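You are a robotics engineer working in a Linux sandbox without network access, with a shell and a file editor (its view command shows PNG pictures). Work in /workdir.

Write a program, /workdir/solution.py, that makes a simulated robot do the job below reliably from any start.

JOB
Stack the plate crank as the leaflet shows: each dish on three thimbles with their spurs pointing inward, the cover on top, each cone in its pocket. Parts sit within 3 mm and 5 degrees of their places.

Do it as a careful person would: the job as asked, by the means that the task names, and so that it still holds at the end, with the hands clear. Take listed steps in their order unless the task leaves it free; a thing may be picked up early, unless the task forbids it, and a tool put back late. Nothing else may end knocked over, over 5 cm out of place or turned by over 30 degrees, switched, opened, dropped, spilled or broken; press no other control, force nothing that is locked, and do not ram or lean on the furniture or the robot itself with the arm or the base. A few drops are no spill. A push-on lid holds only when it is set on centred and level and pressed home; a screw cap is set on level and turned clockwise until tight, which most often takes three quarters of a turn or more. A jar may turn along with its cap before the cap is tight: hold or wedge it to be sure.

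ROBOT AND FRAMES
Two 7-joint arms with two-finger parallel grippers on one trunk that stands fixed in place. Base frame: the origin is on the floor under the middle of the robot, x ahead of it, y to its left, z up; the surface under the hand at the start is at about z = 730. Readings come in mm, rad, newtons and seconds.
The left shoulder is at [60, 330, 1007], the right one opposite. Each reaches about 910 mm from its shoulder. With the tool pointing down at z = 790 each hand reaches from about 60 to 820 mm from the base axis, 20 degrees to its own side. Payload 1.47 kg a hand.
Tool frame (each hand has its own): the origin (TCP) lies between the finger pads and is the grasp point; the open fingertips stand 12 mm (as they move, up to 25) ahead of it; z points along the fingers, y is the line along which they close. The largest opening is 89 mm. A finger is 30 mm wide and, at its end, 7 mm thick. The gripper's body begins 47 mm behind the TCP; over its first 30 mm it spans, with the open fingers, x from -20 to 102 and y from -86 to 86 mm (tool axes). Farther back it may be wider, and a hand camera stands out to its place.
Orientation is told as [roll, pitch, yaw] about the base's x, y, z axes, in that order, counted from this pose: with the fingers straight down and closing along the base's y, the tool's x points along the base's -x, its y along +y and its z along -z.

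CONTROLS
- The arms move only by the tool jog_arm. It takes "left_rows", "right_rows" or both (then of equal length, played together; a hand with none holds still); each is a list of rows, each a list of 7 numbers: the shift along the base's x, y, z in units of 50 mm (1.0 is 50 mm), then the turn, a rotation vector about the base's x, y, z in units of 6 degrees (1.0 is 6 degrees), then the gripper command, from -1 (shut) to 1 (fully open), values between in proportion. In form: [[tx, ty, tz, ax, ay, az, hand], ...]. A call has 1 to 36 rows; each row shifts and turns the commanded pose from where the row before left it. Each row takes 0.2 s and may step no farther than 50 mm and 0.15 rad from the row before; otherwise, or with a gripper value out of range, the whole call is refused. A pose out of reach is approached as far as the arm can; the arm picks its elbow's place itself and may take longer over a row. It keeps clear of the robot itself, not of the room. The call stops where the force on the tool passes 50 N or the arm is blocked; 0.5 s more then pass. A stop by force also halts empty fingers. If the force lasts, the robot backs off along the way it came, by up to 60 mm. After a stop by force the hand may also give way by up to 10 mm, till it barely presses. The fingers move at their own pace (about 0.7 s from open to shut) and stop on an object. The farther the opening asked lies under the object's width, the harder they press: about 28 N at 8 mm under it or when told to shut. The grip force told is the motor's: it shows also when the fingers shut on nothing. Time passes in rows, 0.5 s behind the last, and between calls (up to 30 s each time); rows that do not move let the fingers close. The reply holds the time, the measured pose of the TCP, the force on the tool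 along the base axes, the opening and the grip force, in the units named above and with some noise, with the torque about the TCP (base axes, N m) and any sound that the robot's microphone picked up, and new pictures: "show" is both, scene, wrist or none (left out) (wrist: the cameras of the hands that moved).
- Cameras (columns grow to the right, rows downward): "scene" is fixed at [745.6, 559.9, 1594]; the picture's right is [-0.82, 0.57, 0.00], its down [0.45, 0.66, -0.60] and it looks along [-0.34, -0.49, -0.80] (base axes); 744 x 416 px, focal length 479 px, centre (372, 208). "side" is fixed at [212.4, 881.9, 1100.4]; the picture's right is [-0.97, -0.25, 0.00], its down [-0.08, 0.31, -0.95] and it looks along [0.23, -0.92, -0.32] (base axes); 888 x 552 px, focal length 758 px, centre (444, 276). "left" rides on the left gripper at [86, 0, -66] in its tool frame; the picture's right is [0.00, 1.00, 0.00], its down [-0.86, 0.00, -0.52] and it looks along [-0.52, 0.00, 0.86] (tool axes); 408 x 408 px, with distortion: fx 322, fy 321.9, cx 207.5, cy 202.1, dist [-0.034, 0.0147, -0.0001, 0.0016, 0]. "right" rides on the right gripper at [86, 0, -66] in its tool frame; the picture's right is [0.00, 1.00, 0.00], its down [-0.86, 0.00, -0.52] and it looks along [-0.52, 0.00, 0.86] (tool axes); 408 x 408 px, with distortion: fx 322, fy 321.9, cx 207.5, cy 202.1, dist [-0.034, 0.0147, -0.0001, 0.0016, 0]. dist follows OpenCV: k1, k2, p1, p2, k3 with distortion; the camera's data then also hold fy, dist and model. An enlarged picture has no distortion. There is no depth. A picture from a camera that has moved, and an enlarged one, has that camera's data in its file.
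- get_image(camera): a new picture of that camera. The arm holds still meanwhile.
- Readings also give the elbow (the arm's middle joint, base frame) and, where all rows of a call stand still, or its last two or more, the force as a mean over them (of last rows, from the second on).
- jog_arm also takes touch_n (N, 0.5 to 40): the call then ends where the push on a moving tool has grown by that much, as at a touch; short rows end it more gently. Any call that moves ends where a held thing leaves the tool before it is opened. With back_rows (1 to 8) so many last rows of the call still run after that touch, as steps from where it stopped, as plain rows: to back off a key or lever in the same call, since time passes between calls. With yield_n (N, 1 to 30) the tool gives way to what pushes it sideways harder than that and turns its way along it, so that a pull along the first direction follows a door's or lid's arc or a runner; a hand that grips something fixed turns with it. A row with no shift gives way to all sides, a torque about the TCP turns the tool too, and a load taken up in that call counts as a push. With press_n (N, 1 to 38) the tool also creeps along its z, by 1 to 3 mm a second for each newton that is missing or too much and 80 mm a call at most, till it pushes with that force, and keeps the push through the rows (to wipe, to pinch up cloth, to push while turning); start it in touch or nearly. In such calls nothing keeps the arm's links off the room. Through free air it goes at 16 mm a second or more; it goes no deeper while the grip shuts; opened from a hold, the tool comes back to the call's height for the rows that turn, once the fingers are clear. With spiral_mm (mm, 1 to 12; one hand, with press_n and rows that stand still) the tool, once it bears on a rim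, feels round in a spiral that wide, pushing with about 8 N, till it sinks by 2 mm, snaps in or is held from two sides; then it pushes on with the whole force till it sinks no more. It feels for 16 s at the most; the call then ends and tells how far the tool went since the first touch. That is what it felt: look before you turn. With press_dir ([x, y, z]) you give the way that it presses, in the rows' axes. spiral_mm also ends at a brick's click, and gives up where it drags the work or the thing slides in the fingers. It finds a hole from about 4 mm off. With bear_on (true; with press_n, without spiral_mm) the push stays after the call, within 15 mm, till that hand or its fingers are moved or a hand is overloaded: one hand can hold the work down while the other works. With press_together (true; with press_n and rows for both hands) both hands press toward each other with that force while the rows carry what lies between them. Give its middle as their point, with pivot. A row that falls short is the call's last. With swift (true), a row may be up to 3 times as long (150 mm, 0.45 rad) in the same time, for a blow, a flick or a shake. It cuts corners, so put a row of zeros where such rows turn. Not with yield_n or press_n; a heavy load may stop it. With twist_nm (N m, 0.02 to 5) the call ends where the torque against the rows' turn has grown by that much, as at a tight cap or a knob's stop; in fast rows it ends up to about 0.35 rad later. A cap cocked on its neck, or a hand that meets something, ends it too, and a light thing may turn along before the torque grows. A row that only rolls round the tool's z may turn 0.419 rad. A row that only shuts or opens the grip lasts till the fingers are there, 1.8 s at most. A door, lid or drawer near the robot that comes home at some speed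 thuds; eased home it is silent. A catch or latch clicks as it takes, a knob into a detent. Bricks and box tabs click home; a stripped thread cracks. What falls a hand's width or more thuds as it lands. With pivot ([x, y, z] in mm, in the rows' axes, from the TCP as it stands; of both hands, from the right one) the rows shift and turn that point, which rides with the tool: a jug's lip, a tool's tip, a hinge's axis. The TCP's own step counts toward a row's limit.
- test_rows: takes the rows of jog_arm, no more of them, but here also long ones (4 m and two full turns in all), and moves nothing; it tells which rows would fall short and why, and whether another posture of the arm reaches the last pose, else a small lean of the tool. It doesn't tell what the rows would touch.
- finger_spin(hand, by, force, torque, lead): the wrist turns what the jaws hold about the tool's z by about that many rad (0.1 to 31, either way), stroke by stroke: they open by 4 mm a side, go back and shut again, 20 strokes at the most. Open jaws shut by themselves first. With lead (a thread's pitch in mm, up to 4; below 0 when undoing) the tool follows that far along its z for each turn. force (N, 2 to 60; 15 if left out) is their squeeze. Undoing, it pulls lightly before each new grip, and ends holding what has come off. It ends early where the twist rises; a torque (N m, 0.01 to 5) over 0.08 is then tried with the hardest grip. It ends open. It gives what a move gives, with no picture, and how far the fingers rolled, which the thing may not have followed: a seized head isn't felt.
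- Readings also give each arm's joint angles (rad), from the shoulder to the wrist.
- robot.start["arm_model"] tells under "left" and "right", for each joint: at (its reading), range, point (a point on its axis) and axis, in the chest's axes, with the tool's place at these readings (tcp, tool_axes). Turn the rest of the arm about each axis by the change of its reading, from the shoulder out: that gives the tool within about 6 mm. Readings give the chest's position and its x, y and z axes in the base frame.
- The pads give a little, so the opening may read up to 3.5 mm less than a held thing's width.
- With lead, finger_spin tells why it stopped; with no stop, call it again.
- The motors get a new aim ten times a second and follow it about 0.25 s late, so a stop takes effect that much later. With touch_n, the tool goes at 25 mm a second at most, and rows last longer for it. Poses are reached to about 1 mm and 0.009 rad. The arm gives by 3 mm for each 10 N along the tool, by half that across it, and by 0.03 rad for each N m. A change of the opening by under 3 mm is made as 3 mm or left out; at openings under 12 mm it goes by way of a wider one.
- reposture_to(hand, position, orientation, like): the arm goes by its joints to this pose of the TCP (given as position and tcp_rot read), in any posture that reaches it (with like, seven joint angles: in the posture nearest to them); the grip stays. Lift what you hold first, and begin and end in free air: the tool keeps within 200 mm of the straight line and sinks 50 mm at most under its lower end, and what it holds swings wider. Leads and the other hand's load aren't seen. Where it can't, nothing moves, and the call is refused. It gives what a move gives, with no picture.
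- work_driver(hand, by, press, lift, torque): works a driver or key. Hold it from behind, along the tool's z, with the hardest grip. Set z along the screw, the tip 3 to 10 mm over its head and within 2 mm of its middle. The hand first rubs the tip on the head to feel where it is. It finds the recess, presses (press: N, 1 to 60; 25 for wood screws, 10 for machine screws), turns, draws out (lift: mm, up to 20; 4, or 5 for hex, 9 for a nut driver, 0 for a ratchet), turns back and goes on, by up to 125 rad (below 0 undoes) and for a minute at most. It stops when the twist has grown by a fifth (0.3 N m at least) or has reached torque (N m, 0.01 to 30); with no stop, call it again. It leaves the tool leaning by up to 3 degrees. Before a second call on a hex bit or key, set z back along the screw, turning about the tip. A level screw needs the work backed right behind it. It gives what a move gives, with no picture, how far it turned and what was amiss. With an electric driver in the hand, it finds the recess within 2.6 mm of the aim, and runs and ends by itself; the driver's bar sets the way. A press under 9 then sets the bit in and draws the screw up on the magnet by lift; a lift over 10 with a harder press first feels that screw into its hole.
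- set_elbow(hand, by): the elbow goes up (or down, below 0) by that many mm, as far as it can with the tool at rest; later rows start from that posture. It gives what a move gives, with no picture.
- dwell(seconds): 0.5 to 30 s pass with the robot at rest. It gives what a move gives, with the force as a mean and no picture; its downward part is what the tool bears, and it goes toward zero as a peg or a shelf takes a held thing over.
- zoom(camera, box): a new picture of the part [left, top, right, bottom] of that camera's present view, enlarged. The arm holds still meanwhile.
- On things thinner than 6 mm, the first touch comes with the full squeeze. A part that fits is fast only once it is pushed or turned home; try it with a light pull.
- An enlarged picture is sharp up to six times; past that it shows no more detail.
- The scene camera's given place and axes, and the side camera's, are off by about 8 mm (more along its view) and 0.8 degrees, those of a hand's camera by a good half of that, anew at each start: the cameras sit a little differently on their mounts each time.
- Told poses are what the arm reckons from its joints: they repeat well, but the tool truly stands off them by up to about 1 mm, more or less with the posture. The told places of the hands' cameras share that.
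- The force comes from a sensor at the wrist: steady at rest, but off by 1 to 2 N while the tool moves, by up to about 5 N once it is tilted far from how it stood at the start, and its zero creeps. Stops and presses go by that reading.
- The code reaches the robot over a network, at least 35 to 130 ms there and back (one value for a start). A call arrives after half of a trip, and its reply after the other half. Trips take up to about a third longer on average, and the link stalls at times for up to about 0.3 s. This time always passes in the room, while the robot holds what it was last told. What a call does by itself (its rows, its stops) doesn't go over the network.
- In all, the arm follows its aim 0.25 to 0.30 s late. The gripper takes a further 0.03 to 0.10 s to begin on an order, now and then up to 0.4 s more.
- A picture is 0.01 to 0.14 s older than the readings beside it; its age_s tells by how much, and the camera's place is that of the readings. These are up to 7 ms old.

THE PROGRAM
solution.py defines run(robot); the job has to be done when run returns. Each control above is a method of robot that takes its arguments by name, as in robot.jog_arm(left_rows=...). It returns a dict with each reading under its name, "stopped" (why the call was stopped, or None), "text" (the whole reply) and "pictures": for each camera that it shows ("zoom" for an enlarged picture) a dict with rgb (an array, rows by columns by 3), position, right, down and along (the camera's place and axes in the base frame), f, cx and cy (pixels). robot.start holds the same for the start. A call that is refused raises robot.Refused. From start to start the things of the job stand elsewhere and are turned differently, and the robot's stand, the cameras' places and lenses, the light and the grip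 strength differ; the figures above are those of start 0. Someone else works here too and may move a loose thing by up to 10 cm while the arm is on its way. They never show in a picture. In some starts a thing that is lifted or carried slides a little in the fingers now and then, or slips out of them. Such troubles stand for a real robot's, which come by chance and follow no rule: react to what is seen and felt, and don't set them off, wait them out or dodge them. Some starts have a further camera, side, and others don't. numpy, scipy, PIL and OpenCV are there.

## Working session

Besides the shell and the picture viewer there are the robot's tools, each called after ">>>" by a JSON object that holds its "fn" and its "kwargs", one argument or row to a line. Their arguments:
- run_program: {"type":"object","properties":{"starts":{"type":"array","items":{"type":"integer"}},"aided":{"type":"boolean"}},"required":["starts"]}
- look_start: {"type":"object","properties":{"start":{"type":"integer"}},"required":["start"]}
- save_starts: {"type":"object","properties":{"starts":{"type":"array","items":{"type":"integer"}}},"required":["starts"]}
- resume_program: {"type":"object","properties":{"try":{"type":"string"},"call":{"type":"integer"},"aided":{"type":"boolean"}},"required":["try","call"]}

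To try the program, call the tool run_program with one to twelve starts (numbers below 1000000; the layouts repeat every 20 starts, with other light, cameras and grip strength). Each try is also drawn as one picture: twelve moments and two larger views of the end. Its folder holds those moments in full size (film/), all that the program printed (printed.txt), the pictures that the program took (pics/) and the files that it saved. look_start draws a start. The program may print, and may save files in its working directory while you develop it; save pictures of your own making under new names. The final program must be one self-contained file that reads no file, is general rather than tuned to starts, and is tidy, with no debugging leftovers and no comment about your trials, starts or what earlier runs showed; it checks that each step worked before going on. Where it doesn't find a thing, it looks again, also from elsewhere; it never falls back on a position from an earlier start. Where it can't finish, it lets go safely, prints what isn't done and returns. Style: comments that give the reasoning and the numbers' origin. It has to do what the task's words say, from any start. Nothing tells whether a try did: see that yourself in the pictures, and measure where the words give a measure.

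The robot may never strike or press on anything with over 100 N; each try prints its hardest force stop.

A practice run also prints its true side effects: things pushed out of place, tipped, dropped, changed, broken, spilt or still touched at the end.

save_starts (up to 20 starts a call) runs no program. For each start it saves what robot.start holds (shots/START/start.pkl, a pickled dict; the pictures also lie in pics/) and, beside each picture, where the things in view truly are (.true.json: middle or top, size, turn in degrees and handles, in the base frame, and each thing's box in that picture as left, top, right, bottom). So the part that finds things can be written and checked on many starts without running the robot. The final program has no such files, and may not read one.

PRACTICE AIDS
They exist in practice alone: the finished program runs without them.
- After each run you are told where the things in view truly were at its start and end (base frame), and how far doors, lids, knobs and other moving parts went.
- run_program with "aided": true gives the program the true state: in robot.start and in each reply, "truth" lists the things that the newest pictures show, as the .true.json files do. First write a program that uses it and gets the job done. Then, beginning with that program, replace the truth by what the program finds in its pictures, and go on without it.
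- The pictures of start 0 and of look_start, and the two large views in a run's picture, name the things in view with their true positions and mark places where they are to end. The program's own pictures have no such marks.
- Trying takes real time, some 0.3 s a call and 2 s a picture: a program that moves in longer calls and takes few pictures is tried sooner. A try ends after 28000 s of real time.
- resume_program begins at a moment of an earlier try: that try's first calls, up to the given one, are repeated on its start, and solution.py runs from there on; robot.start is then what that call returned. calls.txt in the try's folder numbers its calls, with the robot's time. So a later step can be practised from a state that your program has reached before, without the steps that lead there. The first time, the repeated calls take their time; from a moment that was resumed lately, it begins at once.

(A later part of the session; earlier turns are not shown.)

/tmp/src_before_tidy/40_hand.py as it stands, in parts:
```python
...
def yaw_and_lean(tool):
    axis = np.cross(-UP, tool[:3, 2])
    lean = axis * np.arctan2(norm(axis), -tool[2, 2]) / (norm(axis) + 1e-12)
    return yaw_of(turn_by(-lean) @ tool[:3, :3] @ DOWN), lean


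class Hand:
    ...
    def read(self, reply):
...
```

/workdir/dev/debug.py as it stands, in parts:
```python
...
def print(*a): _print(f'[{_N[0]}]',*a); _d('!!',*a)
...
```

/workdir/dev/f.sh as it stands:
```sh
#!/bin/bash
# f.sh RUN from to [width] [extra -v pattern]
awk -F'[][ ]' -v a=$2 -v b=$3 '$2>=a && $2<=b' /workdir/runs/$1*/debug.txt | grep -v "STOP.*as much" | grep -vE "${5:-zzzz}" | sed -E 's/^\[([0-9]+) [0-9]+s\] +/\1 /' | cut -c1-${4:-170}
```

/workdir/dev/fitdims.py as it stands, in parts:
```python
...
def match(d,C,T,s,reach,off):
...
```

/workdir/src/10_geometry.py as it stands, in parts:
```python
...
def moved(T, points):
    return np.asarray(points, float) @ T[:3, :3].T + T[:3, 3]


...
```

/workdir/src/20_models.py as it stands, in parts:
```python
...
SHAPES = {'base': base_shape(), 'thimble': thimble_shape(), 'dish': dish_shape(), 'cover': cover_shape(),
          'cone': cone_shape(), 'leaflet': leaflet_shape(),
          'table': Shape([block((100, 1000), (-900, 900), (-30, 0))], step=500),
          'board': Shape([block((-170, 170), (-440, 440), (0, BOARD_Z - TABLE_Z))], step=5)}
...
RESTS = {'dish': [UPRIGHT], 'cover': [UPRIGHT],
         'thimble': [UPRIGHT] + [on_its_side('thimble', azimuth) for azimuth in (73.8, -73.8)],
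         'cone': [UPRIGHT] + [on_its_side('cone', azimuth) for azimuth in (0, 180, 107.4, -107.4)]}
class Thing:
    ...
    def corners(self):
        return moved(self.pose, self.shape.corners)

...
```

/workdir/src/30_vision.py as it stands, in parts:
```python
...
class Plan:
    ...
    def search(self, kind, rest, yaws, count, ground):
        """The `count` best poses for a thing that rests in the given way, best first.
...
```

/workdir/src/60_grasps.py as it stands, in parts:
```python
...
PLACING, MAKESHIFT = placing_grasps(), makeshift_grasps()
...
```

>>> {"fn": "run_program", "kwargs": {
  "starts": [0,3,7],
  "aided": true
}}

```text
start 0: the program ran to its end; ended at 844 s after 467 calls; force stops 0; side effects: none; picture: runs/027_start0/film.png
truly, at the start (base frame, mm): crank base middle [467.0, -35.0, 754.0], turned -90.0 degrees; kiln thimble middle [376.0, -196.0, 761.0], turned 95.0 degrees; kiln thimble middle [453.0, -201.0, 761.0], turned 132.0 degrees; kiln thimble middle [541.0, -159.0, 761.0], turned 118.0 degrees; glazed dish middle [379.0, 321.0, 750.0], turned -54.0 degrees; kiln thimble middle [352.0, -288.0, 761.0], turned 169.0 degrees; kiln thimble middle [592.0, -228.0, 761.0], turned -114.0 degrees; kiln thimble middle [469.0, -285.0, 761.0], turned 169.0 degrees; glazed dish middle [515.0, 155.0, 750.0], turned -90.0 degrees; kiln thimble middle [589.0, -347.0, 761.0], turned 171.0 degrees; kiln thimble middle [674.0, -373.0, 761.0], turned -115.0 degrees; kiln thimble middle [654.0, -290.0, 761.0], turned 19.0 degrees; glazed dish middle [390.0, 155.0, 750.0], turned -90.0 degrees; kiln thimble middle [467.0, -356.0, 761.0], turned 71.0 degrees; kiln thimble middle [452.0, -415.0, 761.0], turned 115.0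 degrees; kiln thimble middle [403.0, -295.0, 761.0], turned 171.0 degrees
truly, at the end (base frame, mm): crank base middle [467.0, -35.0, 754.0], turned -90.0 degrees; kiln thimble middle [456.0, 8.0, 777.0], turned -150.0 degrees; kiln thimble middle [531.0, -35.0, 777.0], turned 93.0 degrees; kiln thimble middle [457.0, -78.0, 777.0], turned -29.0 degrees; glazed dish middle [484.0, -32.0, 775.0], turned -89.0 degrees; kiln thimble middle [352.0, -288.0, 761.0], turned 169.0 degrees; kiln thimble middle [439.0, -56.0, 769.0], turned 173.0 degrees; kiln thimble middle [531.0, -35.0, 807.0], turned 91.0 degrees; glazed dish middle [515.0, 155.0, 750.0], turned -90.0 degrees; kiln thimble middle [589.0, -347.0, 761.0], turned 171.0 degrees; kiln thimble middle [674.0, -374.0, 761.0], turned -115.0 degrees; kiln thimble middle [654.0, -290.0, 761.0], turned 19.0 degrees; glazed dish middle [390.0, 155.0, 750.0], turned -90.0 degrees; kiln thimble middle [467.0, -356.0, 761.0], turned 71.0 degrees; kiln thimble middle [452.0, -415.0, 761.0], turned 115.0 degrees; kiln thimble middle [403.0, -295.0, 761.0], turned 171.0 degrees
[99] Trying again: the stack isn't where it was seen.
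[135] Trying again: dropped on purpose.
[171] Trying again: dropped on purpose.
[238] Trying again: the stack isn't where it was seen.
[271] Trying again: dropped on purpose.
[328] Trying again: dropped on purpose.
[387] Trying again: dropped on purpose.
[409] Trying again: the jaws closed to 0 mm on the yellow cone.
[424] Trying again: the yellow cone isn't where it was seen.
[465] The crank is stacked.

start 3: the program ran to its end; ended at 1025 s after 551 calls; force stops 0; side effects: none; picture: runs/027_start3/film.png
truly, at the start (base frame, mm): crank base middle [454.0, -104.0, 754.0], turned -7.0 degrees; kiln thimble middle [355.0, -343.0, 761.0], turned 145.0 degrees; kiln thimble middle [374.0, -284.0, 761.0], turned 82.0 degrees; kiln thimble middle [597.0, -171.0, 761.0], turned -117.0 degrees; glazed dish middle [382.0, 233.0, 750.0], turned 90.0 degrees; kiln thimble middle [406.0, -359.0, 761.0], turned -7.0 degrees; kiln thimble middle [476.0, -363.0, 761.0], turned 12.0 degrees; kiln thimble middle [535.0, -302.0, 761.0], turned 143.0 degrees; glazed dish middle [524.0, 59.0, 750.0], turned -91.0 degrees; kiln thimble middle [374.0, -436.0, 761.0], turned 116.0 degrees; kiln thimble middle [506.0, -439.0, 761.0], turned 172.0 degrees; kiln thimble middle [627.0, -540.0, 761.0], turned 152.0 degrees; glazed dish middle [399.0, 62.0, 750.0], turned -91.0 degrees; kiln thimble middle [556.0, -435.0, 761.0], turned 161.0 degrees; kiln thimble middle [662.0, -460.0, 761.0], turned -104.0 degrees; kiln thimble middle [340.0, -515.0, 761.0], turned 163.0 degrees
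truly, at the end (base frame, mm): crank base middle [453.0, -104.0, 754.0], turned -8.0 degrees; kiln thimble middle [495.0, -120.0, 807.0], turned 53.0 degrees; kiln thimble middle [462.0, -40.0, 777.0], turned 173.0 degrees; kiln thimble middle [495.0, -119.0, 777.0], turned 52.0 degrees; glazed dish middle [455.0, -89.0, 775.0], turned 9.0 degrees; kiln thimble middle [473.0, -100.0, 791.0], turned -163.0 degrees; kiln thimble middle [461.0, -40.0, 807.0], turned 172.0 degrees; kiln thimble middle [410.0, -107.0, 777.0], turned -68.0 degrees; glazed dish middle [524.0, 59.0, 750.0], turned -91.0 degrees; kiln thimble middle [374.0, -436.0, 761.0], turned 116.0 degrees; kiln thimble middle [506.0, -439.0, 761.0], turned 172.0 degrees; kiln thimble middle [627.0, -540.0, 761.0], turned 152.0 degrees; glazed dish middle [399.0, 62.0, 750.0], turned -91.0 degrees; kiln thimble middle [556.0, -435.0, 761.0], turned 161.0 degrees; kiln thimble middle [662.0, -460.0, 761.0], turned -104.0 degrees; kiln thimble middle [340.0, -515.0, 761.0], turned 163.0 degrees
[78] Trying again: the right hand ended 4 mm from its goal (out of reach).
[97] Trying again: the stack isn't where it was seen.
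[132] Trying again: dropped on purpose.
[174] Trying again: dropped on purpose.
[196] Trying again: the right hand ended 1 mm from its goal (stopped in row 2 (right hand): the held thing left the tool; the commanded pose is now the measured one).
[282] Trying again: the stack isn't where it was seen.
[323] Trying again: dropped on purpose.
[360] Trying again: dropped on purpose.
[421] Trying again: dropped on purpose.
[442] Trying again: the jaws closed to 35 mm on the yellow cone.
[458] Trying again: the yellow cone isn't where it was seen.
[491] Trying again: the jaws closed to 1 mm on the yellow cone.
[504] Trying again: the jaws closed to 0 mm on the yellow cone.
[549] The crank is stacked.

start 7: the program ran to its end; ended at 1115 s after 608 calls; force stops 0; side effects: none; picture: runs/027_start7/film.png
truly, at the start (base frame, mm): crank base middle [542.0, -58.0, 754.0], turned -176.0 degrees; kiln thimble middle [403.0, -33.0, 761.0], turned 156.0 degrees; kiln thimble middle [359.0, -205.0, 761.0], turned 56.0 degrees; kiln thimble middle [426.0, -235.0, 761.0], turned 15.0 degrees; glazed dish middle [390.0, 235.0, 750.0], turned -90.0 degrees; kiln thimble middle [354.0, -97.0, 761.0], turned 4.0 degrees; kiln thimble middle [515.0, -243.0, 761.0], turned 91.0 degrees; kiln thimble middle [401.0, -143.0, 761.0], turned 173.0 degrees; glazed dish middle [515.0, 105.0, 750.0], turned -90.0 degrees; kiln thimble middle [381.0, -377.0, 761.0], turned 162.0 degrees; kiln thimble middle [491.0, -492.0, 761.0], turned 162.0 degrees; kiln thimble middle [654.0, -387.0, 761.0], turned 95.0 degrees; glazed dish middle [390.0, 105.0, 750.0], turned -90.0 degrees; kiln thimble middle [404.0, -481.0, 761.0], turned 178.0 degrees; kiln thimble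 middle [514.0, -346.0, 761.0], turned 18.0 degrees; kiln thimble middle [559.0, -433.0, 761.0], turned -160.0 degrees
truly, at the end (base frame, mm): crank base middle [542.0, -58.0, 754.0], turned -176.0 degrees; kiln thimble middle [499.0, -51.0, 777.0], turned -116.0 degrees; kiln thimble middle [547.0, -122.0, 807.0], turned 3.0 degrees; kiln thimble middle [516.0, -163.0, 757.0], turned 40.0 degrees; glazed dish middle [543.0, -73.0, 775.0], turned 152.0 degrees; kiln thimble middle [500.0, -51.0, 807.0], turned -116.0 degrees; kiln thimble middle [584.0, -45.0, 777.0], turned 123.0 degrees; kiln thimble middle [547.0, -122.0, 777.0], turned 5.0 degrees; glazed dish middle [515.0, 105.0, 750.0], turned -90.0 degrees; kiln thimble middle [381.0, -377.0, 761.0], turned 162.0 degrees; kiln thimble middle [491.0, -492.0, 761.0], turned 162.0 degrees; kiln thimble middle [654.0, -387.0, 761.0], turned 95.0 degrees; glazed dish middle [390.0, 105.0, 750.0], turned -90.0 degrees; kiln thimble middle [404.0, -481.0, 761.0], turned 178.0 degrees; kiln thimble middle [514.0, -346.0, 761.0], turned 18.0 degrees; kiln thimble middle [559.0, -433.0, 761.0], turned -160.0 degrees
[91] Trying again: the stack isn't where it was seen.
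[125] Trying again: dropped on purpose.
[181] Trying again: dropped on purpose.
[243] Trying again: the stack isn't where it was seen.
[276] Trying again: dropped on purpose.
[313] Trying again: dropped on purpose.
[356] Trying again: the hands have no way to take the orange cone.
[394] Trying again: the hands have no way to take the orange cone.
[431] Trying again: the hands have no way to take the orange cone.
[468] Trying again: the hands have no way to take the orange cone.
[474] Trying again: the hands have no way to take the orange cone.
[511] Trying again: the hands have no way to take the orange cone.
[517] Trying again: the hands have no way to take the orange cone.
[556] Trying again: the hands have no way to take the orange cone.
[562] Trying again: the hands have no way to take the orange cone.
[600] Trying again: the hands have no way to take the orange cone.
[606] Trying again: the hands have no way to take the orange cone.
[606] Stopping: the orange cone didn't get into its place. Not done: orange cone, yellow cone
```

```bash
cd /workdir && python3 - <<'E'
import glob,re
for f in sorted(glob.glob('runs/02[3-7]_*/debug.txt')):
    L=open(f).read().split('\n'); t0=None; prev=None
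    for l in L:
        m=re.match(r'\[(\d+) (\d+)s\]\s+(.*)',l)
        if not m: continue
        n,t,s=int(m[1]),int(m[2]),m[3]
        if s.startswith('fingers 0 '): t0=t; k=0
        if s.startswith('measure_held') and s.endswith('n27'):
            d=[float(x) for x in re.split('[,|]',re.search(r'd\(([^)]*)\)',s)[1])]; k+=1
            if abs(d[2])>2.5 or abs(d[4])>5 or abs(d[0])>3.5: print(f[5:-10],n,f'+{t-t0}s look{k}',s[13:45],d)
        if 'held thing left' in s and s.startswith('STOP'): print(f[5:-10],n,f'+{t-t0}s OUT')
E
```

```text
023_start40 171 +7s look1 v34 blue dish q0.22 (485.1,-34.7 [3.3, -0.1, 12.6, -0.4, 2.1, 0.0]
023_start50 139 +9s look1 v32 thimble q0.60 (441.3,42.5,80 [-0.9, -0.3, 3.0, -0.3, -2.5, 2.8]
023_start50 266 +9s look1 v54 thimble q0.62 (528.5,-10.9,8 [-0.4, -0.2, 3.5, -0.1, -1.7, -2.4]
023_start50 302 +6s look1 v60 pink dish q0.84 (470.1,-9.4, [-0.6, 0.0, 2.9, 0.8, -0.4, 0.0]
023_start50 359 +11s look1 v70 thimble q0.61 (441.8,42.2,89 [-0.6, -0.2, 2.8, -0.2, -1.8, 2.1]
023_start50 383 +16s look2 v74 white dish q0.84 (469.2,-8.6 [-0.5, -0.0, 6.6, -0.1, -1.2, -0.0]
023_start50 399 +3s OUT
023_start52 364 +2s OUT
024_start55 312 +5s look1 v61 thimble q0.61 (451.3,-135.3, [-0.7, 0.1, 3.6, 0.0, -2.4, -2.6]
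024_start59 257 +10s look1 v51 thimble q0.52 (440.3,-135.4, [-0.2, 0.0, 8.1, -0.1, -3.4, -3.7]
024_start59 366 +6s look1 v70 white dish q0.82 (384.2,-137 [-1.0, -0.0, 3.0, 0.5, -0.2, 0.0]
024_start59 382 +6s look1 v73 cover q0.70 (383.9,-137.6,91 [-0.2, -0.1, 4.8, -0.1, -0.1, -1.5]
026_start61 214 +1s OUT
026_start63 335 +7s look1 v62 thimble q0.58 (401.6,-113.8, [-0.8, 0.0, 3.0, 0.0, -0.8, 2.7]
026_start63 395 +5s look1 v72 orange cone q0.72 (401.5,-16 [-2.1, -0.2, 1.7, -0.4, 6.6, 1.0]
026_start65 241 +6s look1 v47 thimble q0.50 (438.5,-86.2,8 [0.8, 0.3, 4.2, 0.0, 1.0, 0.1]
026_start65 343 +6s look1 v67 thimble q0.60 (439.9,-85.8,8 [-0.4, 0.4, 4.0, 0.2, -1.8, -2.9]
026_start70 238 +5s look1 v47 thimble q0.47 (440.5,-41.6,8 [0.5, -0.1, 3.5, -0.1, 1.0, -7.7]
026_start70 310 +12s look2 v60 thimble q0.65 (350.8,-92.2,8 [-0.5, -0.0, 3.1, -0.1, -1.2, -2.1]
026_start89 168 +16s look2 v37 blue dish q0.73 (525.3,-178. [-0.4, -0.2, 5.1, 0.4, 0.0, -0.0]
026_start89 256 +9s look1 v53 thimble q0.50 (505.2,-232.0, [-0.5, -0.2, 4.9, 0.0, -1.4, 0.4]
027_start0 459 +9s look1 v86 yellow cone q0.76 (397.0,-35 [-0.3, -0.9, 0.9, 0.1, 6.2, 0.5]
027_start3 196 +2s OUT
027_start3 258 +7s look1 v50 blue dish q0.67 (455.4,-88.1 [1.1, -0.2, 4.6, 0.8, 0.9, -0.0]
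027_start3 301 +7s look1 v58 thimble q0.38 (502.7,-124.8, [-0.5, 0.3, 2.0, 0.0, 5.5, -1.1]
```

View /workdir/runs/027_start7/film.png

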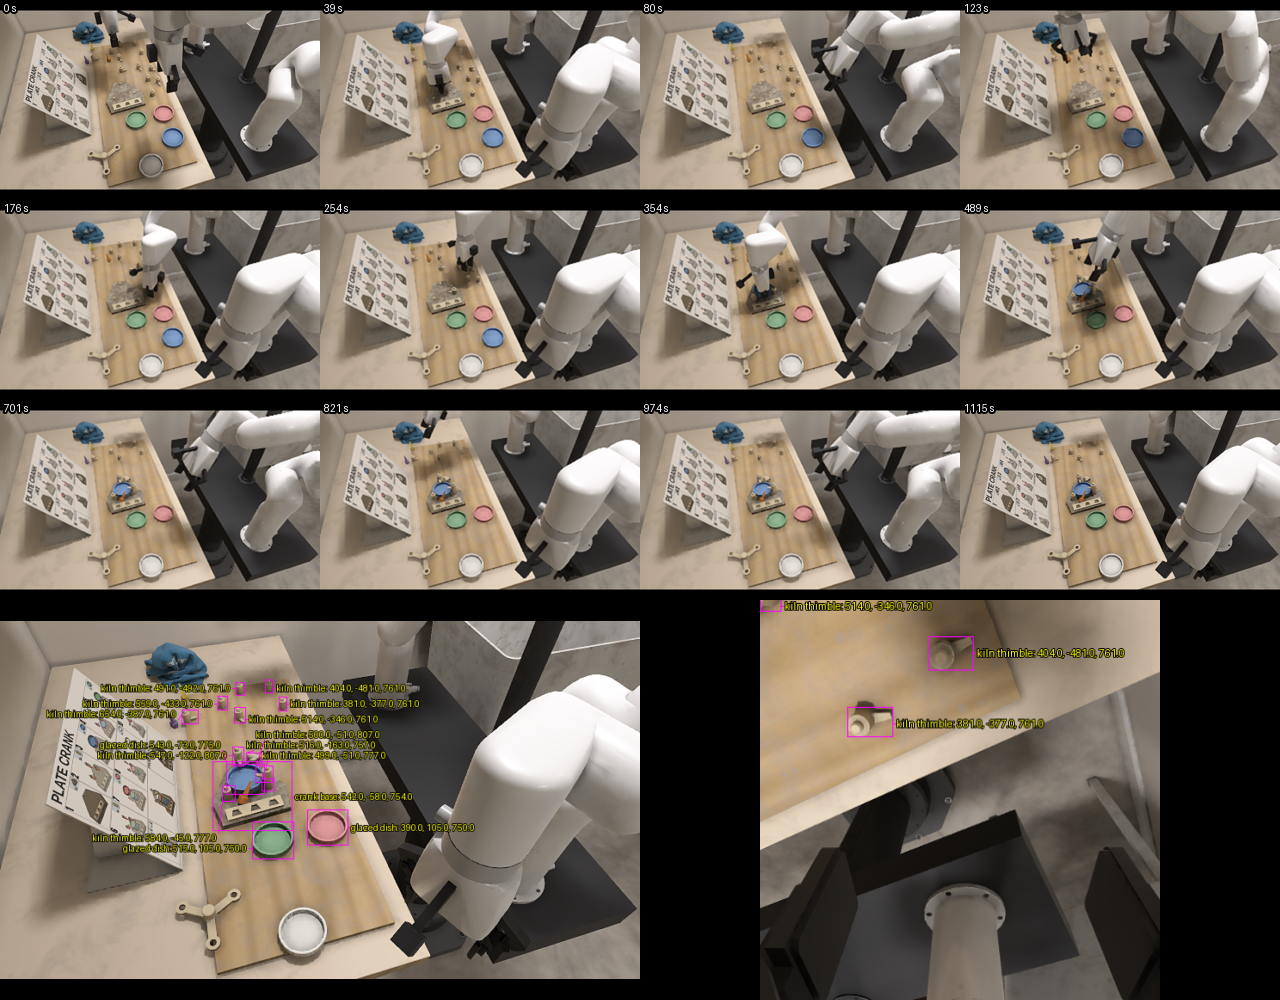

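```bash
cd /workdir && for s in 0 3 7; do echo "== $s"; grep -E "####|stock|!!|NONE" runs/027_start$s/debug.txt | sed -E 's/(blue|green|pink|white) dish \[[^]]*\],? ?//g; s/cover \[[^]]*\]( t[0-9]+)?,? ?//; s/thimble \[[^]]*74[0-3]\.\],? ?//g; s/ +/ /g' | cut -c1-210 | head -28; done
```

```text
== 0
[69 113s] stock 9s orange cone [ 545. -371. 743.], purple cone [ 661. -132. 742.], yellow cone [ 595. -421. 742.], 
[69 113s] #### step thimble []
[69 113s] plan thimble (549.5,-154.4,741.9) y-152.0 t0.0 NONE 0.2s
[69 113s] plan thimble (460.6,-195.0,741.8) y-137.7 t0.0 NONE 0.2s
[77 146s] plan thimble (549.5,-154.4,741.9) y-152.0 t0.0 NONE 0.2s
[77 146s] plan thimble (460.6,-195.0,741.8) y-137.7 t0.0 NONE 0.2s
[99 184s] !! Trying again: the stack isn't where it was seen.
[122 224s] #### step thimble [('drop', 0.9, -25)]
[135 244s] !! Trying again: dropped on purpose.
[142 252s] stock 2s orange cone [ 545. -371. 743.], yellow cone [ 595. -421. 742.], purple cone [ 662. -131. 742.], thimble [534. -72. 758.], 
[158 276s] #### step thimble [('drop', 0.88, 25)]
[171 299s] !! Trying again: dropped on purpose.
[178 305s] stock 1s orange cone [ 545. -371. 743.], yellow cone [ 595. -421. 742.], purple cone [ 662. -131. 742.], thimble [468. -18. 759.]
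[196 328s] #### step 
[217 361s] #### step thimble []
[238 393s] !! Trying again: the stack isn't where it was seen.
[258 425s] #### step thimble [('drop', 0.85, 20)]
[271 446s] !! Trying again: dropped on purpose.
[278 453s] stock 2s orange cone [ 545. -371. 743.], yellow cone [ 595. -421. 742.], purple cone [ 662. -132. 742.], thimble [525. -99. 753.] t90
[315 523s] #### step orange cone [('drop', 0.9, 20)]
[328 550s] !! Trying again: dropped on purpose.
[336 559s] stock 1s yellow cone [ 595. -421. 742.], purple cone [ 662. -132. 742.], orange cone [433. -11. 759.]
[336 559s] plan orange cone (432.8,-10.6,758.7) y80.4 t1.4 NONE 0.5s
[374 635s] #### step yellow cone [('drop', 0.85, -20)]
[387 655s] !! Trying again: dropped on purpose.
[395 664s] stock 1s purple cone [ 662. -132. 742.], yellow cone [ 451. -140. 751.] t90
[409 711s] !! Trying again: the jaws closed to 0 mm on the yellow cone.
[424 749s] stock 2s purple cone [ 662. -132. 742.], yellow cone [ 429. -161. 750.] t90, 
== 3
[74 115s] stock 9s purple cone [ 598. -281. 742.], yellow cone [ 582. -486. 743.], orange cone [ 436. -421. 742.], 
[74 115s] #### step thimble []
[78 134s] !! Trying again: the right hand ended 4 mm from its goal (out of reach).
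[97 161s] !! Trying again: the stack isn't where it was seen.
[119 197s] #### step thimble [('drop', 0.9, -25)]
[132 218s] !! Trying again: dropped on purpose.
[140 226s] stock 1s purple cone [ 598. -281. 742.], yellow cone [ 582. -486. 743.], orange cone [ 436. -421. 742.], thimble [437. -54. 758.]
[159 256s] #### step thimble [('drop', 0.88, 25)]
[174 283s] !! Trying again: dropped on purpose.
[182 292s] stock 1s purple cone [ 598. -281. 742.], yellow cone [ 582. -486. 743.], orange cone [ 436. -421. 742.], thimble [ 438. -113. 769.] t89
[196 318s] !! Trying again: the right hand ended 1 mm from its goal (stopped in row 2 (right hand): the held thing left the tool; the commanded pose is now the measured one).
[204 326s] stock 1s purple cone [ 598. -281. 742.], yellow cone [ 582. -486. 743.], orange cone [ 436. -421. 742.], thimble [ 443. -107. 769.] t91
[245 388s] #### step 
[263 416s] #### step thimble []
[282 449s] !! Trying again: the stack isn't where it was seen.
[306 489s] #### step thimble [('drop', 0.85, 20)]
[323 522s] !! Trying again: dropped on purpose.
[330 528s] stock 1s purple cone [ 598. -281. 742.], yellow cone [ 582. -486. 743.], orange cone [ 436. -421. 742.], 
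[347 554s] #### step orange cone [('drop', 0.9, 20)]
[360 575s] !! Trying again: dropped on purpose.
[368 583s] stock 2s purple cone [ 598. -281. 742.], yellow cone [ 582. -486. 743.], orange cone [ 438. -227. 750.] t90
[408 672s] #### step yellow cone [('drop', 0.85, -20)]
[421 692s] !! Trying again: dropped on purpose.
[428 698s] stock 3s purple cone [ 598. -283. 743.], yellow cone [ 463. -222. 750.] t90
[442 746s] !! Trying again: the jaws closed to 35 mm on the yellow cone.
[458 781s] stock 2s purple cone [ 598. -283. 742.], yellow cone [ 479. -226. 750.] t90
[458 781s] !! Trying again: the yellow cone isn't where it was seen.
[491 870s] !! Trying again: the jaws closed to 1 mm on the yellow cone.
== 7
[71 111s] stock 10s purple cone [ 702. -387. 730.], orange cone [ 580. -354. 743.], yellow cone [ 662. -494. 742.], 
[71 111s] #### step thimble []
[91 155s] !! Trying again: the stack isn't where it was seen.
[112 188s] #### step thimble [('drop', 0.9, -25)]
[125 205s] !! Trying again: dropped on purpose.
[132 212s] stock 1s purple cone [ 702. -387. 730.], orange cone [ 580. -354. 743.], yellow cone [ 662. -494. 742.], thimble [ 494. -158. 753.] t90, 
[168 275s] #### step thimble [('drop', 0.88, 25)]
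[181 297s] !! Trying again: dropped on purpose.
[188 304s] stock 1s purple cone [ 702. -387. 730.], orange cone [ 580. -354. 743.], yellow cone [ 662. -494. 742.], thimble [604. -93. 759.]
[207 329s] #### step 
[225 356s] #### step thimble []
[243 380s] !! Trying again: the stack isn't where it was seen.
[263 410s] #### step thimble [('drop', 0.85, 20)]
[276 427s] !! Trying again: dropped on purpose.
[283 433s] stock 1s purple cone [ 702. -387. 730.], orange cone [ 580. -354. 743.], yellow cone [ 662. -494. 742.], 
[300 456s] #### step orange cone [('drop', 0.9, 20)]
[313 478s] !! Trying again: dropped on purpose.
[320 486s] stock 2s purple cone [ 702. -387. 730.], yellow cone [ 662. -494. 742.], 
[348 519s] stock 24s purple cone [ 702. -387. 731.], orange cone [547. -17. 765.] t91, yellow cone [ 682. -518. 750.] t90, t90
[356 556s] stock 3s purple cone [ 702. -387. 731.], yellow cone [ 682. -518. 750.] t90, t90, 
[356 556s] !! Trying again: the hands have no way to take the orange cone.
[386 595s] stock 26s purple cone [ 702. -386. 731.], yellow cone [ 662. -494. 742.], orange cone [546. -20. 765.] t93, thimble [ 680. -640. 730.]
[394 632s] stock 2s purple cone [ 702. -386. 731.], yellow cone [ 662. -494. 742.], thimble [ 680. -640. 730.], 
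[394 632s] !! Trying again: the hands have no way to take the orange cone.
[423 670s] stock 23s purple cone [ 702. -387. 730.], yellow cone [ 662. -486. 750.] t90, orange cone [546. -24. 765.] t92, t90
[431 707s] stock 2s purple cone [ 702. -387. 730.], yellow cone [ 662. -486. 750.] t90, t90, 
[431 707s] !! Trying again: the hands have no way to take the orange cone.
[460 743s] stock 23s purple cone [ 702. -387. 731.], yellow cone [ 661. -485. 750.] t90, orange cone [564. -18. 765.] t91, thimble [ 680. -640. 730.]
```

```bash
cd /workdir && dev/f.sh 027_start0 395 445 200 "stock|measure_"; echo; dev/f.sh 027_start3 428 525 200 "stock|measure_"
```

```text
396 plan yellow cone (450.7,-140.0,750.6) y-140.4 t89.9 right cost 11.0 to (501.0,-184.1,742.0) y-90.0 t0.0 L35/55 w9.5 az107 lean55 at[  7. -22.  45.] tw -71/-1 0.5s
397 plan yellow cone (501.0,-184.1,742.0) y-90.0 t0.0 right cost 3.5 to (396.1,-34.9,758.0) y-179.9 t0.0 L0/0 w16 az90 lean0 at[ 0.  0. 32.] tw -18/-131 1.0s
403 sight v76 yellow cone q0.75 (450.8,-140.7,749.7) y-141.4 t87.7 d(0.1,-0.7,-0.9|-2.2,-0.8,-0.2) n25
407 feel False d(0.1,-0.2,0.2|0.1,-0.1,-0.3) [-0.1  0.3  0.1] 24.4
408 fingers 0 0.0 [ 0.2 -1.1  4.3]
409 fingers 23.5 24.0 [-0.3  0.4 -0.1]
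409 !! Trying again: the jaws closed to 0 mm on the yellow cone.
410 plan yellow cone (450.8,-140.7,749.7) y-141.4 t87.7 right cost 11.0 to (501.0,-184.1,742.0) y0.0 t0.0 L53/35 w9.5 az-73 lean-35 at[  6. -20.  47.] tw 109/-88 0.4s
411 plan yellow cone (501.0,-184.1,742.0) y0.0 t0.0 right cost 3.5 to (396.1,-34.9,758.0) y-179.9 t0.0 L0/0 w16 az90 lean0 at[ 0.  0. 32.] tw 72/-131 1.2s
416 sight v78 yellow cone q0.19 (448.2,-147.5,753.7) y-135.3 t88.7 d(-2.6,-6.8,4.0|5.0,-4.0,5.8) n25
424 !! Trying again: the yellow cone isn't where it was seen.
425 plan yellow cone (428.9,-160.9,749.9) y167.5 t90.0 right cost 11.5 to (501.0,-184.1,742.0) y0.0 t0.0 L28/62 w9.5 az0 lean62 at[-23.  -0.  44.] tw -51/-19 0.4s
426 plan yellow cone (501.0,-184.1,742.0) y0.0 t0.0 right cost 3.5 to (396.1,-34.9,758.0) y-179.9 t0.0 L0/0 w16 az90 lean0 at[ 0.  0. 32.] tw 72/-131 1.3s
432 sight v83 yellow cone q0.79 (428.2,-161.1,750.2) y-166.9 t90.2 d(-0.7,-0.2,0.2|-0.1,0.2,0.5) n25
436 feel False d(0.1,0.5,0.6|-0.2,-0.1,-0.0) [-0.1  0.3 -0.1] 24.0
437 fingers 0 7.2 [-0.2  0.3 -0.2]
443 feel False d(-0.0,-0.7,0.8|0.1,-0.4,0.5) [0.3 0.3 2.5] 7.2
444 fingers 19.5 20.0 [0.3 0.5 0. ]

429 plan yellow cone (462.8,-222.1,750.4) y-98.7 t90.0 right cost 10.8 to (426.4,-318.0,750.1) y-60.0 t90.0 L0/0 w57.0 az17 lean-0 at[ 14. -15.  28.] tw -111/-63 0.2s
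430 plan yellow cone (426.4,-318.0,750.1) y-60.0 t90.0 right cost 7.7 to (451.0,-303.8,742.0) y-120.0 t0.0 L35/55 w9.5 az107 lean55 at[  7. -22.  45.] tw 25/-17 0.4s
436 sight v80 yellow cone q0.73 (463.0,-222.5,750.7) y-97.7 t90.7 d(0.2,-0.5,0.3|-0.9,0.8,0.8) n25
440 feel False d(0.0,-0.4,0.5|0.1,-0.1,-0.1) [-0.3  0.1 -0.5] 69.2
441 fingers 0 35.2 [-7.4 -0.1 13.2]
442 fingers 69.0 68.8 [-0.5  0.  -0.5]
442 !! Trying again: the jaws closed to 35 mm on the yellow cone.
443 plan yellow cone (463.0,-222.5,750.7) y-97.7 t90.7 right cost 12.9 to (426.4,-318.0,750.1) y-60.0 t90.0 L1/0 w57.0 az17 lean-0 at[ 14. -15.  28.] tw -110/-63 0.2s
444 plan yellow cone (426.4,-318.0,750.1) y-60.0 t90.0 right cost 7.7 to (451.0,-303.8,742.0) y-120.0 t0.0 L35/55 w9.5 az107 lean55 at[  7. -22.  45.] tw 25/-17 0.4s
449 sight v82 yellow cone q0.31 (463.6,-219.9,754.9) y-97.2 t93.3 d(0.6,2.6,4.3|-2.1,3.0,-0.4) n25
458 !! Trying again: the yellow cone isn't where it was seen.
459 plan yellow cone (478.9,-226.3,750.1) y-96.0 t90.0 right cost 10.8 to (451.4,-318.6,750.1) y-60.0 t90.0 L0/0 w57.0 az17 lean-0 at[ 14. -15.  28.] tw -108/-62 0.2s
460 plan yellow cone (451.4,-318.6,750.1) y-60.0 t90.0 right cost 7.7 to (476.0,-304.4,742.0) y-120.0 t0.0 L35/55 w9.5 az107 lean55 at[  7. -22.  45.] tw 25/-17 0.4s
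466 sight v87 yellow cone q0.73 (479.0,-226.7,750.6) y-95.4 t90.4 d(0.0,-0.4,0.5|-0.4,0.5,0.4) n25
470 feel False d(0.7,-0.5,0.6|-0.3,0.0,-0.2) [-0.3 -0.1 -0.3] 69.2
471 fingers 0 56.4 [-0.5  0.3 -0.5]
476 feel False d(0.1,-0.2,0.2|-0.1,0.1,0.3) [-0.5  0.3 -0.3] 56.4
477 fingers 67.0 67.2 [-0.6  0.1 -0.4]
479 plan yellow cone (451.4,-318.6,750.1) y-60.0 t90.0 right cost 12.1 to (451.0,-303.8,742.0) y0.0 t0.0 L35/55 w9.5 az107 lean55 at[  7. -22.  45.] tw 25/107 0.4s
480 plan yellow cone (451.0,-303.8,742.0) y0.0 t0.0 right cost 4.2 to (445.3,-173.6,758.0) y-97.2 t0.0 L0/0 w16 az-90 lean0 at[ 0.  0. 32.] tw -94/151 0.9s
485 sight v89 yellow cone q0.74 (453.1,-318.1,750.7) y-60.0 t90.4 d(1.8,0.6,0.5|-0.1,0.4,-0.1) n25
489 feel False d(0.5,0.1,-0.0|0.1,0.1,-0.1) [ 0.   0.1 -0.3] 24.4
490 fingers 0 0.8 [-0.5  0.5  5.1]
491 fingers 23.5 24.0 [ 0.2  0.1 -0.3]
491 !! Trying again: the jaws closed to 1 mm on the yellow cone.
492 plan yellow cone (453.1,-318.1,750.7) y-60.0 t90.4 right cost 14.0 to (451.0,-303.8,742.0) y0.0 t0.0 L35/55 w9.5 az107 lean55 at[  7. -22.  45.] tw 25/107 0.4s
493 plan yellow cone (451.0,-303.8,742.0) y0.0 t0.0 right cost 4.2 to (445.3,-173.6,758.0) y-97.2 t0.0 L0/0 w16 az-90 lean0 at[ 0.  0. 32.] tw -94/151 0.9s
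498 sight v91 yellow cone q0.75 (452.7,-319.1,750.6) y-57.9 t90.3 d(-0.5,-1.0,-0.1|0.1,-0.1,2.2) n25
502 feel False d(-0.2,0.7,0.1|0.2,0.1,0.1) [ 0.3  0.3 -0.1] 24.0
503 fingers 0 0.0 [-0.5  0.9  4.4]
504 fingers 23.5 24.0 [ 0.1  0.1 -0.3]
504 !! Trying again: the jaws closed to 0 mm on the yellow cone.
505 plan yellow cone (452.7,-319.1,750.6) y-57.9 t90.3 right cost 16.0 to (451.0,-303.8,742.0) y0.0 t0.0 L35/55 w9.5 az107 lean55 at[  7. -22.  45.] tw 27/107 0.4s
506 plan yellow cone (451.0,-303.8,742.0) y0.0 t0.0 right cost 4.2 to (445.3,-173.6,758.0) y-97.2 t0.0 L0/0 w16 az-90 lean0 at[ 0.  0. 32.] tw -94/151 0.9s
511 sight v93 yellow cone q0.79 (451.1,-325.9,750.6) y-48.4 t90.6 d(-1.5,-6.8,0.0|-0.1,0.3,9.4) n25
512 plan yellow cone (451.1,-325.9,750.6) y-48.4 t90.6 right cost 13.8 to (451.0,-303.8,742.0) y120.0 t0.0 L56/35 w9.5 az-73 lean-35 at[  6. -20.  47.] tw -143/42 0.4s
513 plan yellow cone (451.0,-303.8,742.0) y120.0 t0.0 right cost 4.2 to (445.3,-173.6,758.0) y-97.2 t0.0 L0/0 w16 az-90 lean0 at[ 0.  0. 32.] tw 26/151 1.0s
517 sight v95 yellow cone q0.78 (451.1,-326.0,750.6) y-48.4 t90.5 d(-0.0,-0.1,0.0|0.0,-0.1,-0.0) n25
522 feel False d(0.2,0.4,0.2|0.2,0.1,0.1) [ 0.7 -0.2  0. ] 24.0
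523 fingers 0 7.6 [0.3 0.  0.3]
```

```bash
cd /workdir && cat > /tmp/g.py <<'E'
import sys; sys.argv=['x']
exec(open('/workdir/dev/lib.py').read())
import numpy as np
sp=SHAPES['cone'].corners[-6:]
for az,rest in zip((0,180,107.4,-107.4),RESTS['cone'][1:]):
    print('rest',az)
    for h in (18,22,27,34,42):
        t=(h-15.5)/41.5; tri=moved(rest,sp[:3]*(1-t)+sp[3:]*t); print('  h',h,[(round(p[1],1),round(p[2],1)) for p in tri])
    if az==0:
      for g in MAKESHIFT['cone']:
        T=rest@g.tool
        if abs(T[2,1])<.01 and g.width==9.5 and T[2,2]<-.3 and g.cost<2:
            c=moved(T,[(-15.5,0,25),(15.5,0,25)]); print('   grasp',np.degrees(norm(yaw_and_lean(T)[1])).round(),[(round(p[0]+28.5,1),round(p[2],1)) for p in c])
E
python3 /tmp/g.py; grep -h "plan purple cone.* t[789][0-9]\.\|plan purple cone.* t10[0-9]\." -A0 runs/02[4-6]_start{8,28,48,68,88}/debug.txt 2>/dev/null | grep -v NONE | cut -c1-200 | head -20
```

```text
rest 0
  h 18 [(np.float64(0.3), np.float64(14.0)), (np.float64(7.1), np.float64(2.6)), (np.float64(-6.4), np.float64(2.6))]
  h 22 [(np.float64(0.9), np.float64(13.6)), (np.float64(7.2), np.float64(3.0)), (np.float64(-5.4), np.float64(3.0))]
  h 27 [(np.float64(1.6), np.float64(13.0)), (np.float64(7.2), np.float64(3.5)), (np.float64(-4.1), np.float64(3.5))]
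  h 34 [(np.float64(2.5), np.float64(12.2)), (np.float64(7.3), np.float64(4.2)), (np.float64(-2.3), np.float64(4.2))]
  h 42 [(np.float64(3.6), np.float64(11.4)), (np.float64(7.5), np.float64(5.0)), (np.float64(-0.2), np.float64(5.0))]
   grasp 0.0 [(np.float64(18.5), np.float64(2.0)), (np.float64(49.5), np.float64(2.0))]
   grasp 0.0 [(np.float64(49.5), np.float64(2.0)), (np.float64(18.5), np.float64(2.0))]
   grasp 28.0 [(np.float64(18.3), np.float64(16.6)), (np.float64(45.7), np.float64(2.0))]
   grasp 35.0 [(np.float64(18.3), np.float64(19.8)), (np.float64(43.7), np.float64(2.0))]
   grasp 55.0 [(np.float64(35.9), np.float64(2.0)), (np.float64(18.1), np.float64(27.4))]
   grasp 62.0 [(np.float64(32.3), np.float64(2.0)), (np.float64(17.7), np.float64(29.4))]
rest 180
  h 18 [(np.float64(-0.3), np.float64(2.0)), (np.float64(-7.1), np.float64(13.4)), (np.float64(6.4), np.float64(13.4))]
  h 22 [(np.float64(-0.9), np.float64(2.4)), (np.float64(-7.2), np.float64(13.0)), (np.float64(5.4), np.float64(13.0))]
  h 27 [(np.float64(-1.6), np.float64(3.0)), (np.float64(-7.2), np.float64(12.5)), (np.float64(4.1), np.float64(12.5))]
  h 34 [(np.float64(-2.5), np.float64(3.8)), (np.float64(-7.3), np.float64(11.8)), (np.float64(2.3), np.float64(11.8))]
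  h 42 [(np.float64(-3.6), np.float64(4.6)), (np.float64(-7.5), np.float64(11.0)), (np.float64(0.2), np.float64(11.0))]
rest 107.4
  h 18 [(np.float64(5.6), np.float64(6.0)), (np.float64(-7.2), np.float64(3.0)), (np.float64(-3.2), np.float64(15.8))]
  h 22 [(np.float64(5.1), np.float64(5.6)), (np.float64(-6.9), np.float64(2.8)), (np.float64(-3.1), np.float64(14.7))]
  h 27 [(np.float64(4.3), np.float64(5.1)), (np.float64(-6.4), np.float64(2.6)), (np.float64(-3.0), np.float64(13.4))]
  h 34 [(np.float64(3.3), np.float64(4.4)), (np.float64(-5.8), np.float64(2.2)), (np.float64(-2.9), np.float64(11.4))]
  h 42 [(np.float64(2.1), np.float64(3.7)), (np.float64(-5.1), np.float64(1.9)), (np.float64(-2.8), np.float64(9.2))]
rest -107.4
  h 18 [(np.float64(-5.8), np.float64(6.6)), (np.float64(3.0), np.float64(16.5)), (np.float64(7.0), np.float64(3.6))]
  h 22 [(np.float64(-5.6), np.float64(7.3)), (np.float64(2.6), np.float64(16.4)), (np.float64(6.3), np.float64(4.5))]
  h 27 [(np.float64(-5.3), np.float64(8.1)), (np.float64(2.1), np.float64(16.4)), (np.float64(5.5), np.float64(5.5))]
  h 34 [(np.float64(-4.8), np.float64(9.3)), (np.float64(1.4), np.float64(16.2)), (np.float64(4.3), np.float64(7.0))]
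  h 42 [(np.float64(-4.3), np.float64(10.6)), (np.float64(0.6), np.float64(16.1)), (np.float64(2.9), np.float64(8.8))]
[105 187s] plan purple cone (741.9,-356.4,748.7) y65.3 t84.4 right cost 12.2 to (651.2,-235.5,742.0) y0.0 t0.0 L49/35 w9.5 az-73 lean-35 at[  6. -20.  47.] tw -23/-80 0.4s
--
[137 252s] plan purple cone (651.8,-163.6,750.0) y138.5 t90.0 right cost 11.3 to (690.5,-185.2,750.1) y-150.0 t90.0 L0/0 w57.0 az163 lean-0 at[ 6. 18. 28.] tw -59/15 0.2s
[138 252s] plan purple cone (690.5,-185.2,750.1) y-150.0 t90.0 right cost 8.3 to (676.3,-160.5,742.0) y180.0 t0.0 L28/62 w9.5 az-107 lean62 at[ 7. 22. 44.] tw 103/59 0.4s
--
[157 305s] plan purple cone (690.5,-185.2,750.1) y-150.0 t90.0 right cost 11.1 to (676.3,-160.5,742.0) y60.0 t0.0 L28/62 w9.5 az-107 lean62 at[ 7. 22. 44.] tw 103/-65 0.4s
--
[108 197s] plan purple cone (741.4,-353.6,747.5) y69.2 t85.9 right cost 13.2 to (650.1,-234.4,742.0) y0.0 t0.0 L51/35 w9.5 az-73 lean-35 at[  6. -20.  47.] tw -18/-80 0.4s
--
[492 807s] plan purple cone (740.3,-354.6,748.5) y65.3 t83.0 right cost 14.6 to (625.6,-234.4,742.0) y0.0 t0.0 L48/35 w9.5 az-73 lean-35 at[  6. -20.  47.] tw -23/-80 0.4s
--
[504 824s] plan purple cone (743.9,-353.3,748.4) y69.2 t78.6 right cost 14.1 to (650.6,-234.4,742.0) y-30.0 t0.0 L44/35 w9.5 az-73 lean-35 at[  6. -20.  47.] tw -16/-110 0.4s
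--
[515 855s] plan purple cone (747.7,-350.0,748.0) y76.0 t77.7 right cost 16.1 to (650.6,-234.4,742.0) y-30.0 t0.0 L43/35 w9.5 az-73 lean-35 at[  6. -20.  47.] tw -7/-110 0.4s
--
[526 888s] plan purple cone (751.0,-349.3,743.4) y76.5 t74.2 right cost 18.3 to (650.6,-234.4,742.0) y-30.0 t0.0 L39/35 w9.5 az-73 lean-35 at[  6. -20.  47.] tw -7/-110 0.4s
--
[531 907s] plan purple cone (754.6,-344.2,741.6) y83.4 t71.9 right cost 16.2 to (650.6,-234.4,742.0) y-30.0 t0.0 L37/35 w9.5 az-73 lean-35 at[  6. -20.  47.] tw 0/-110 0.4s
--
[541 936s] plan purple cone (753.9,-343.7,740.3) y84.1 t73.9 right cost 21.3 to (650.6,-234.4,742.0) y-30.0 t0.0 L39/35 w9.5 az-73 lean-35 at[  6. -20.  47.] tw 0/-110 0.4s
```

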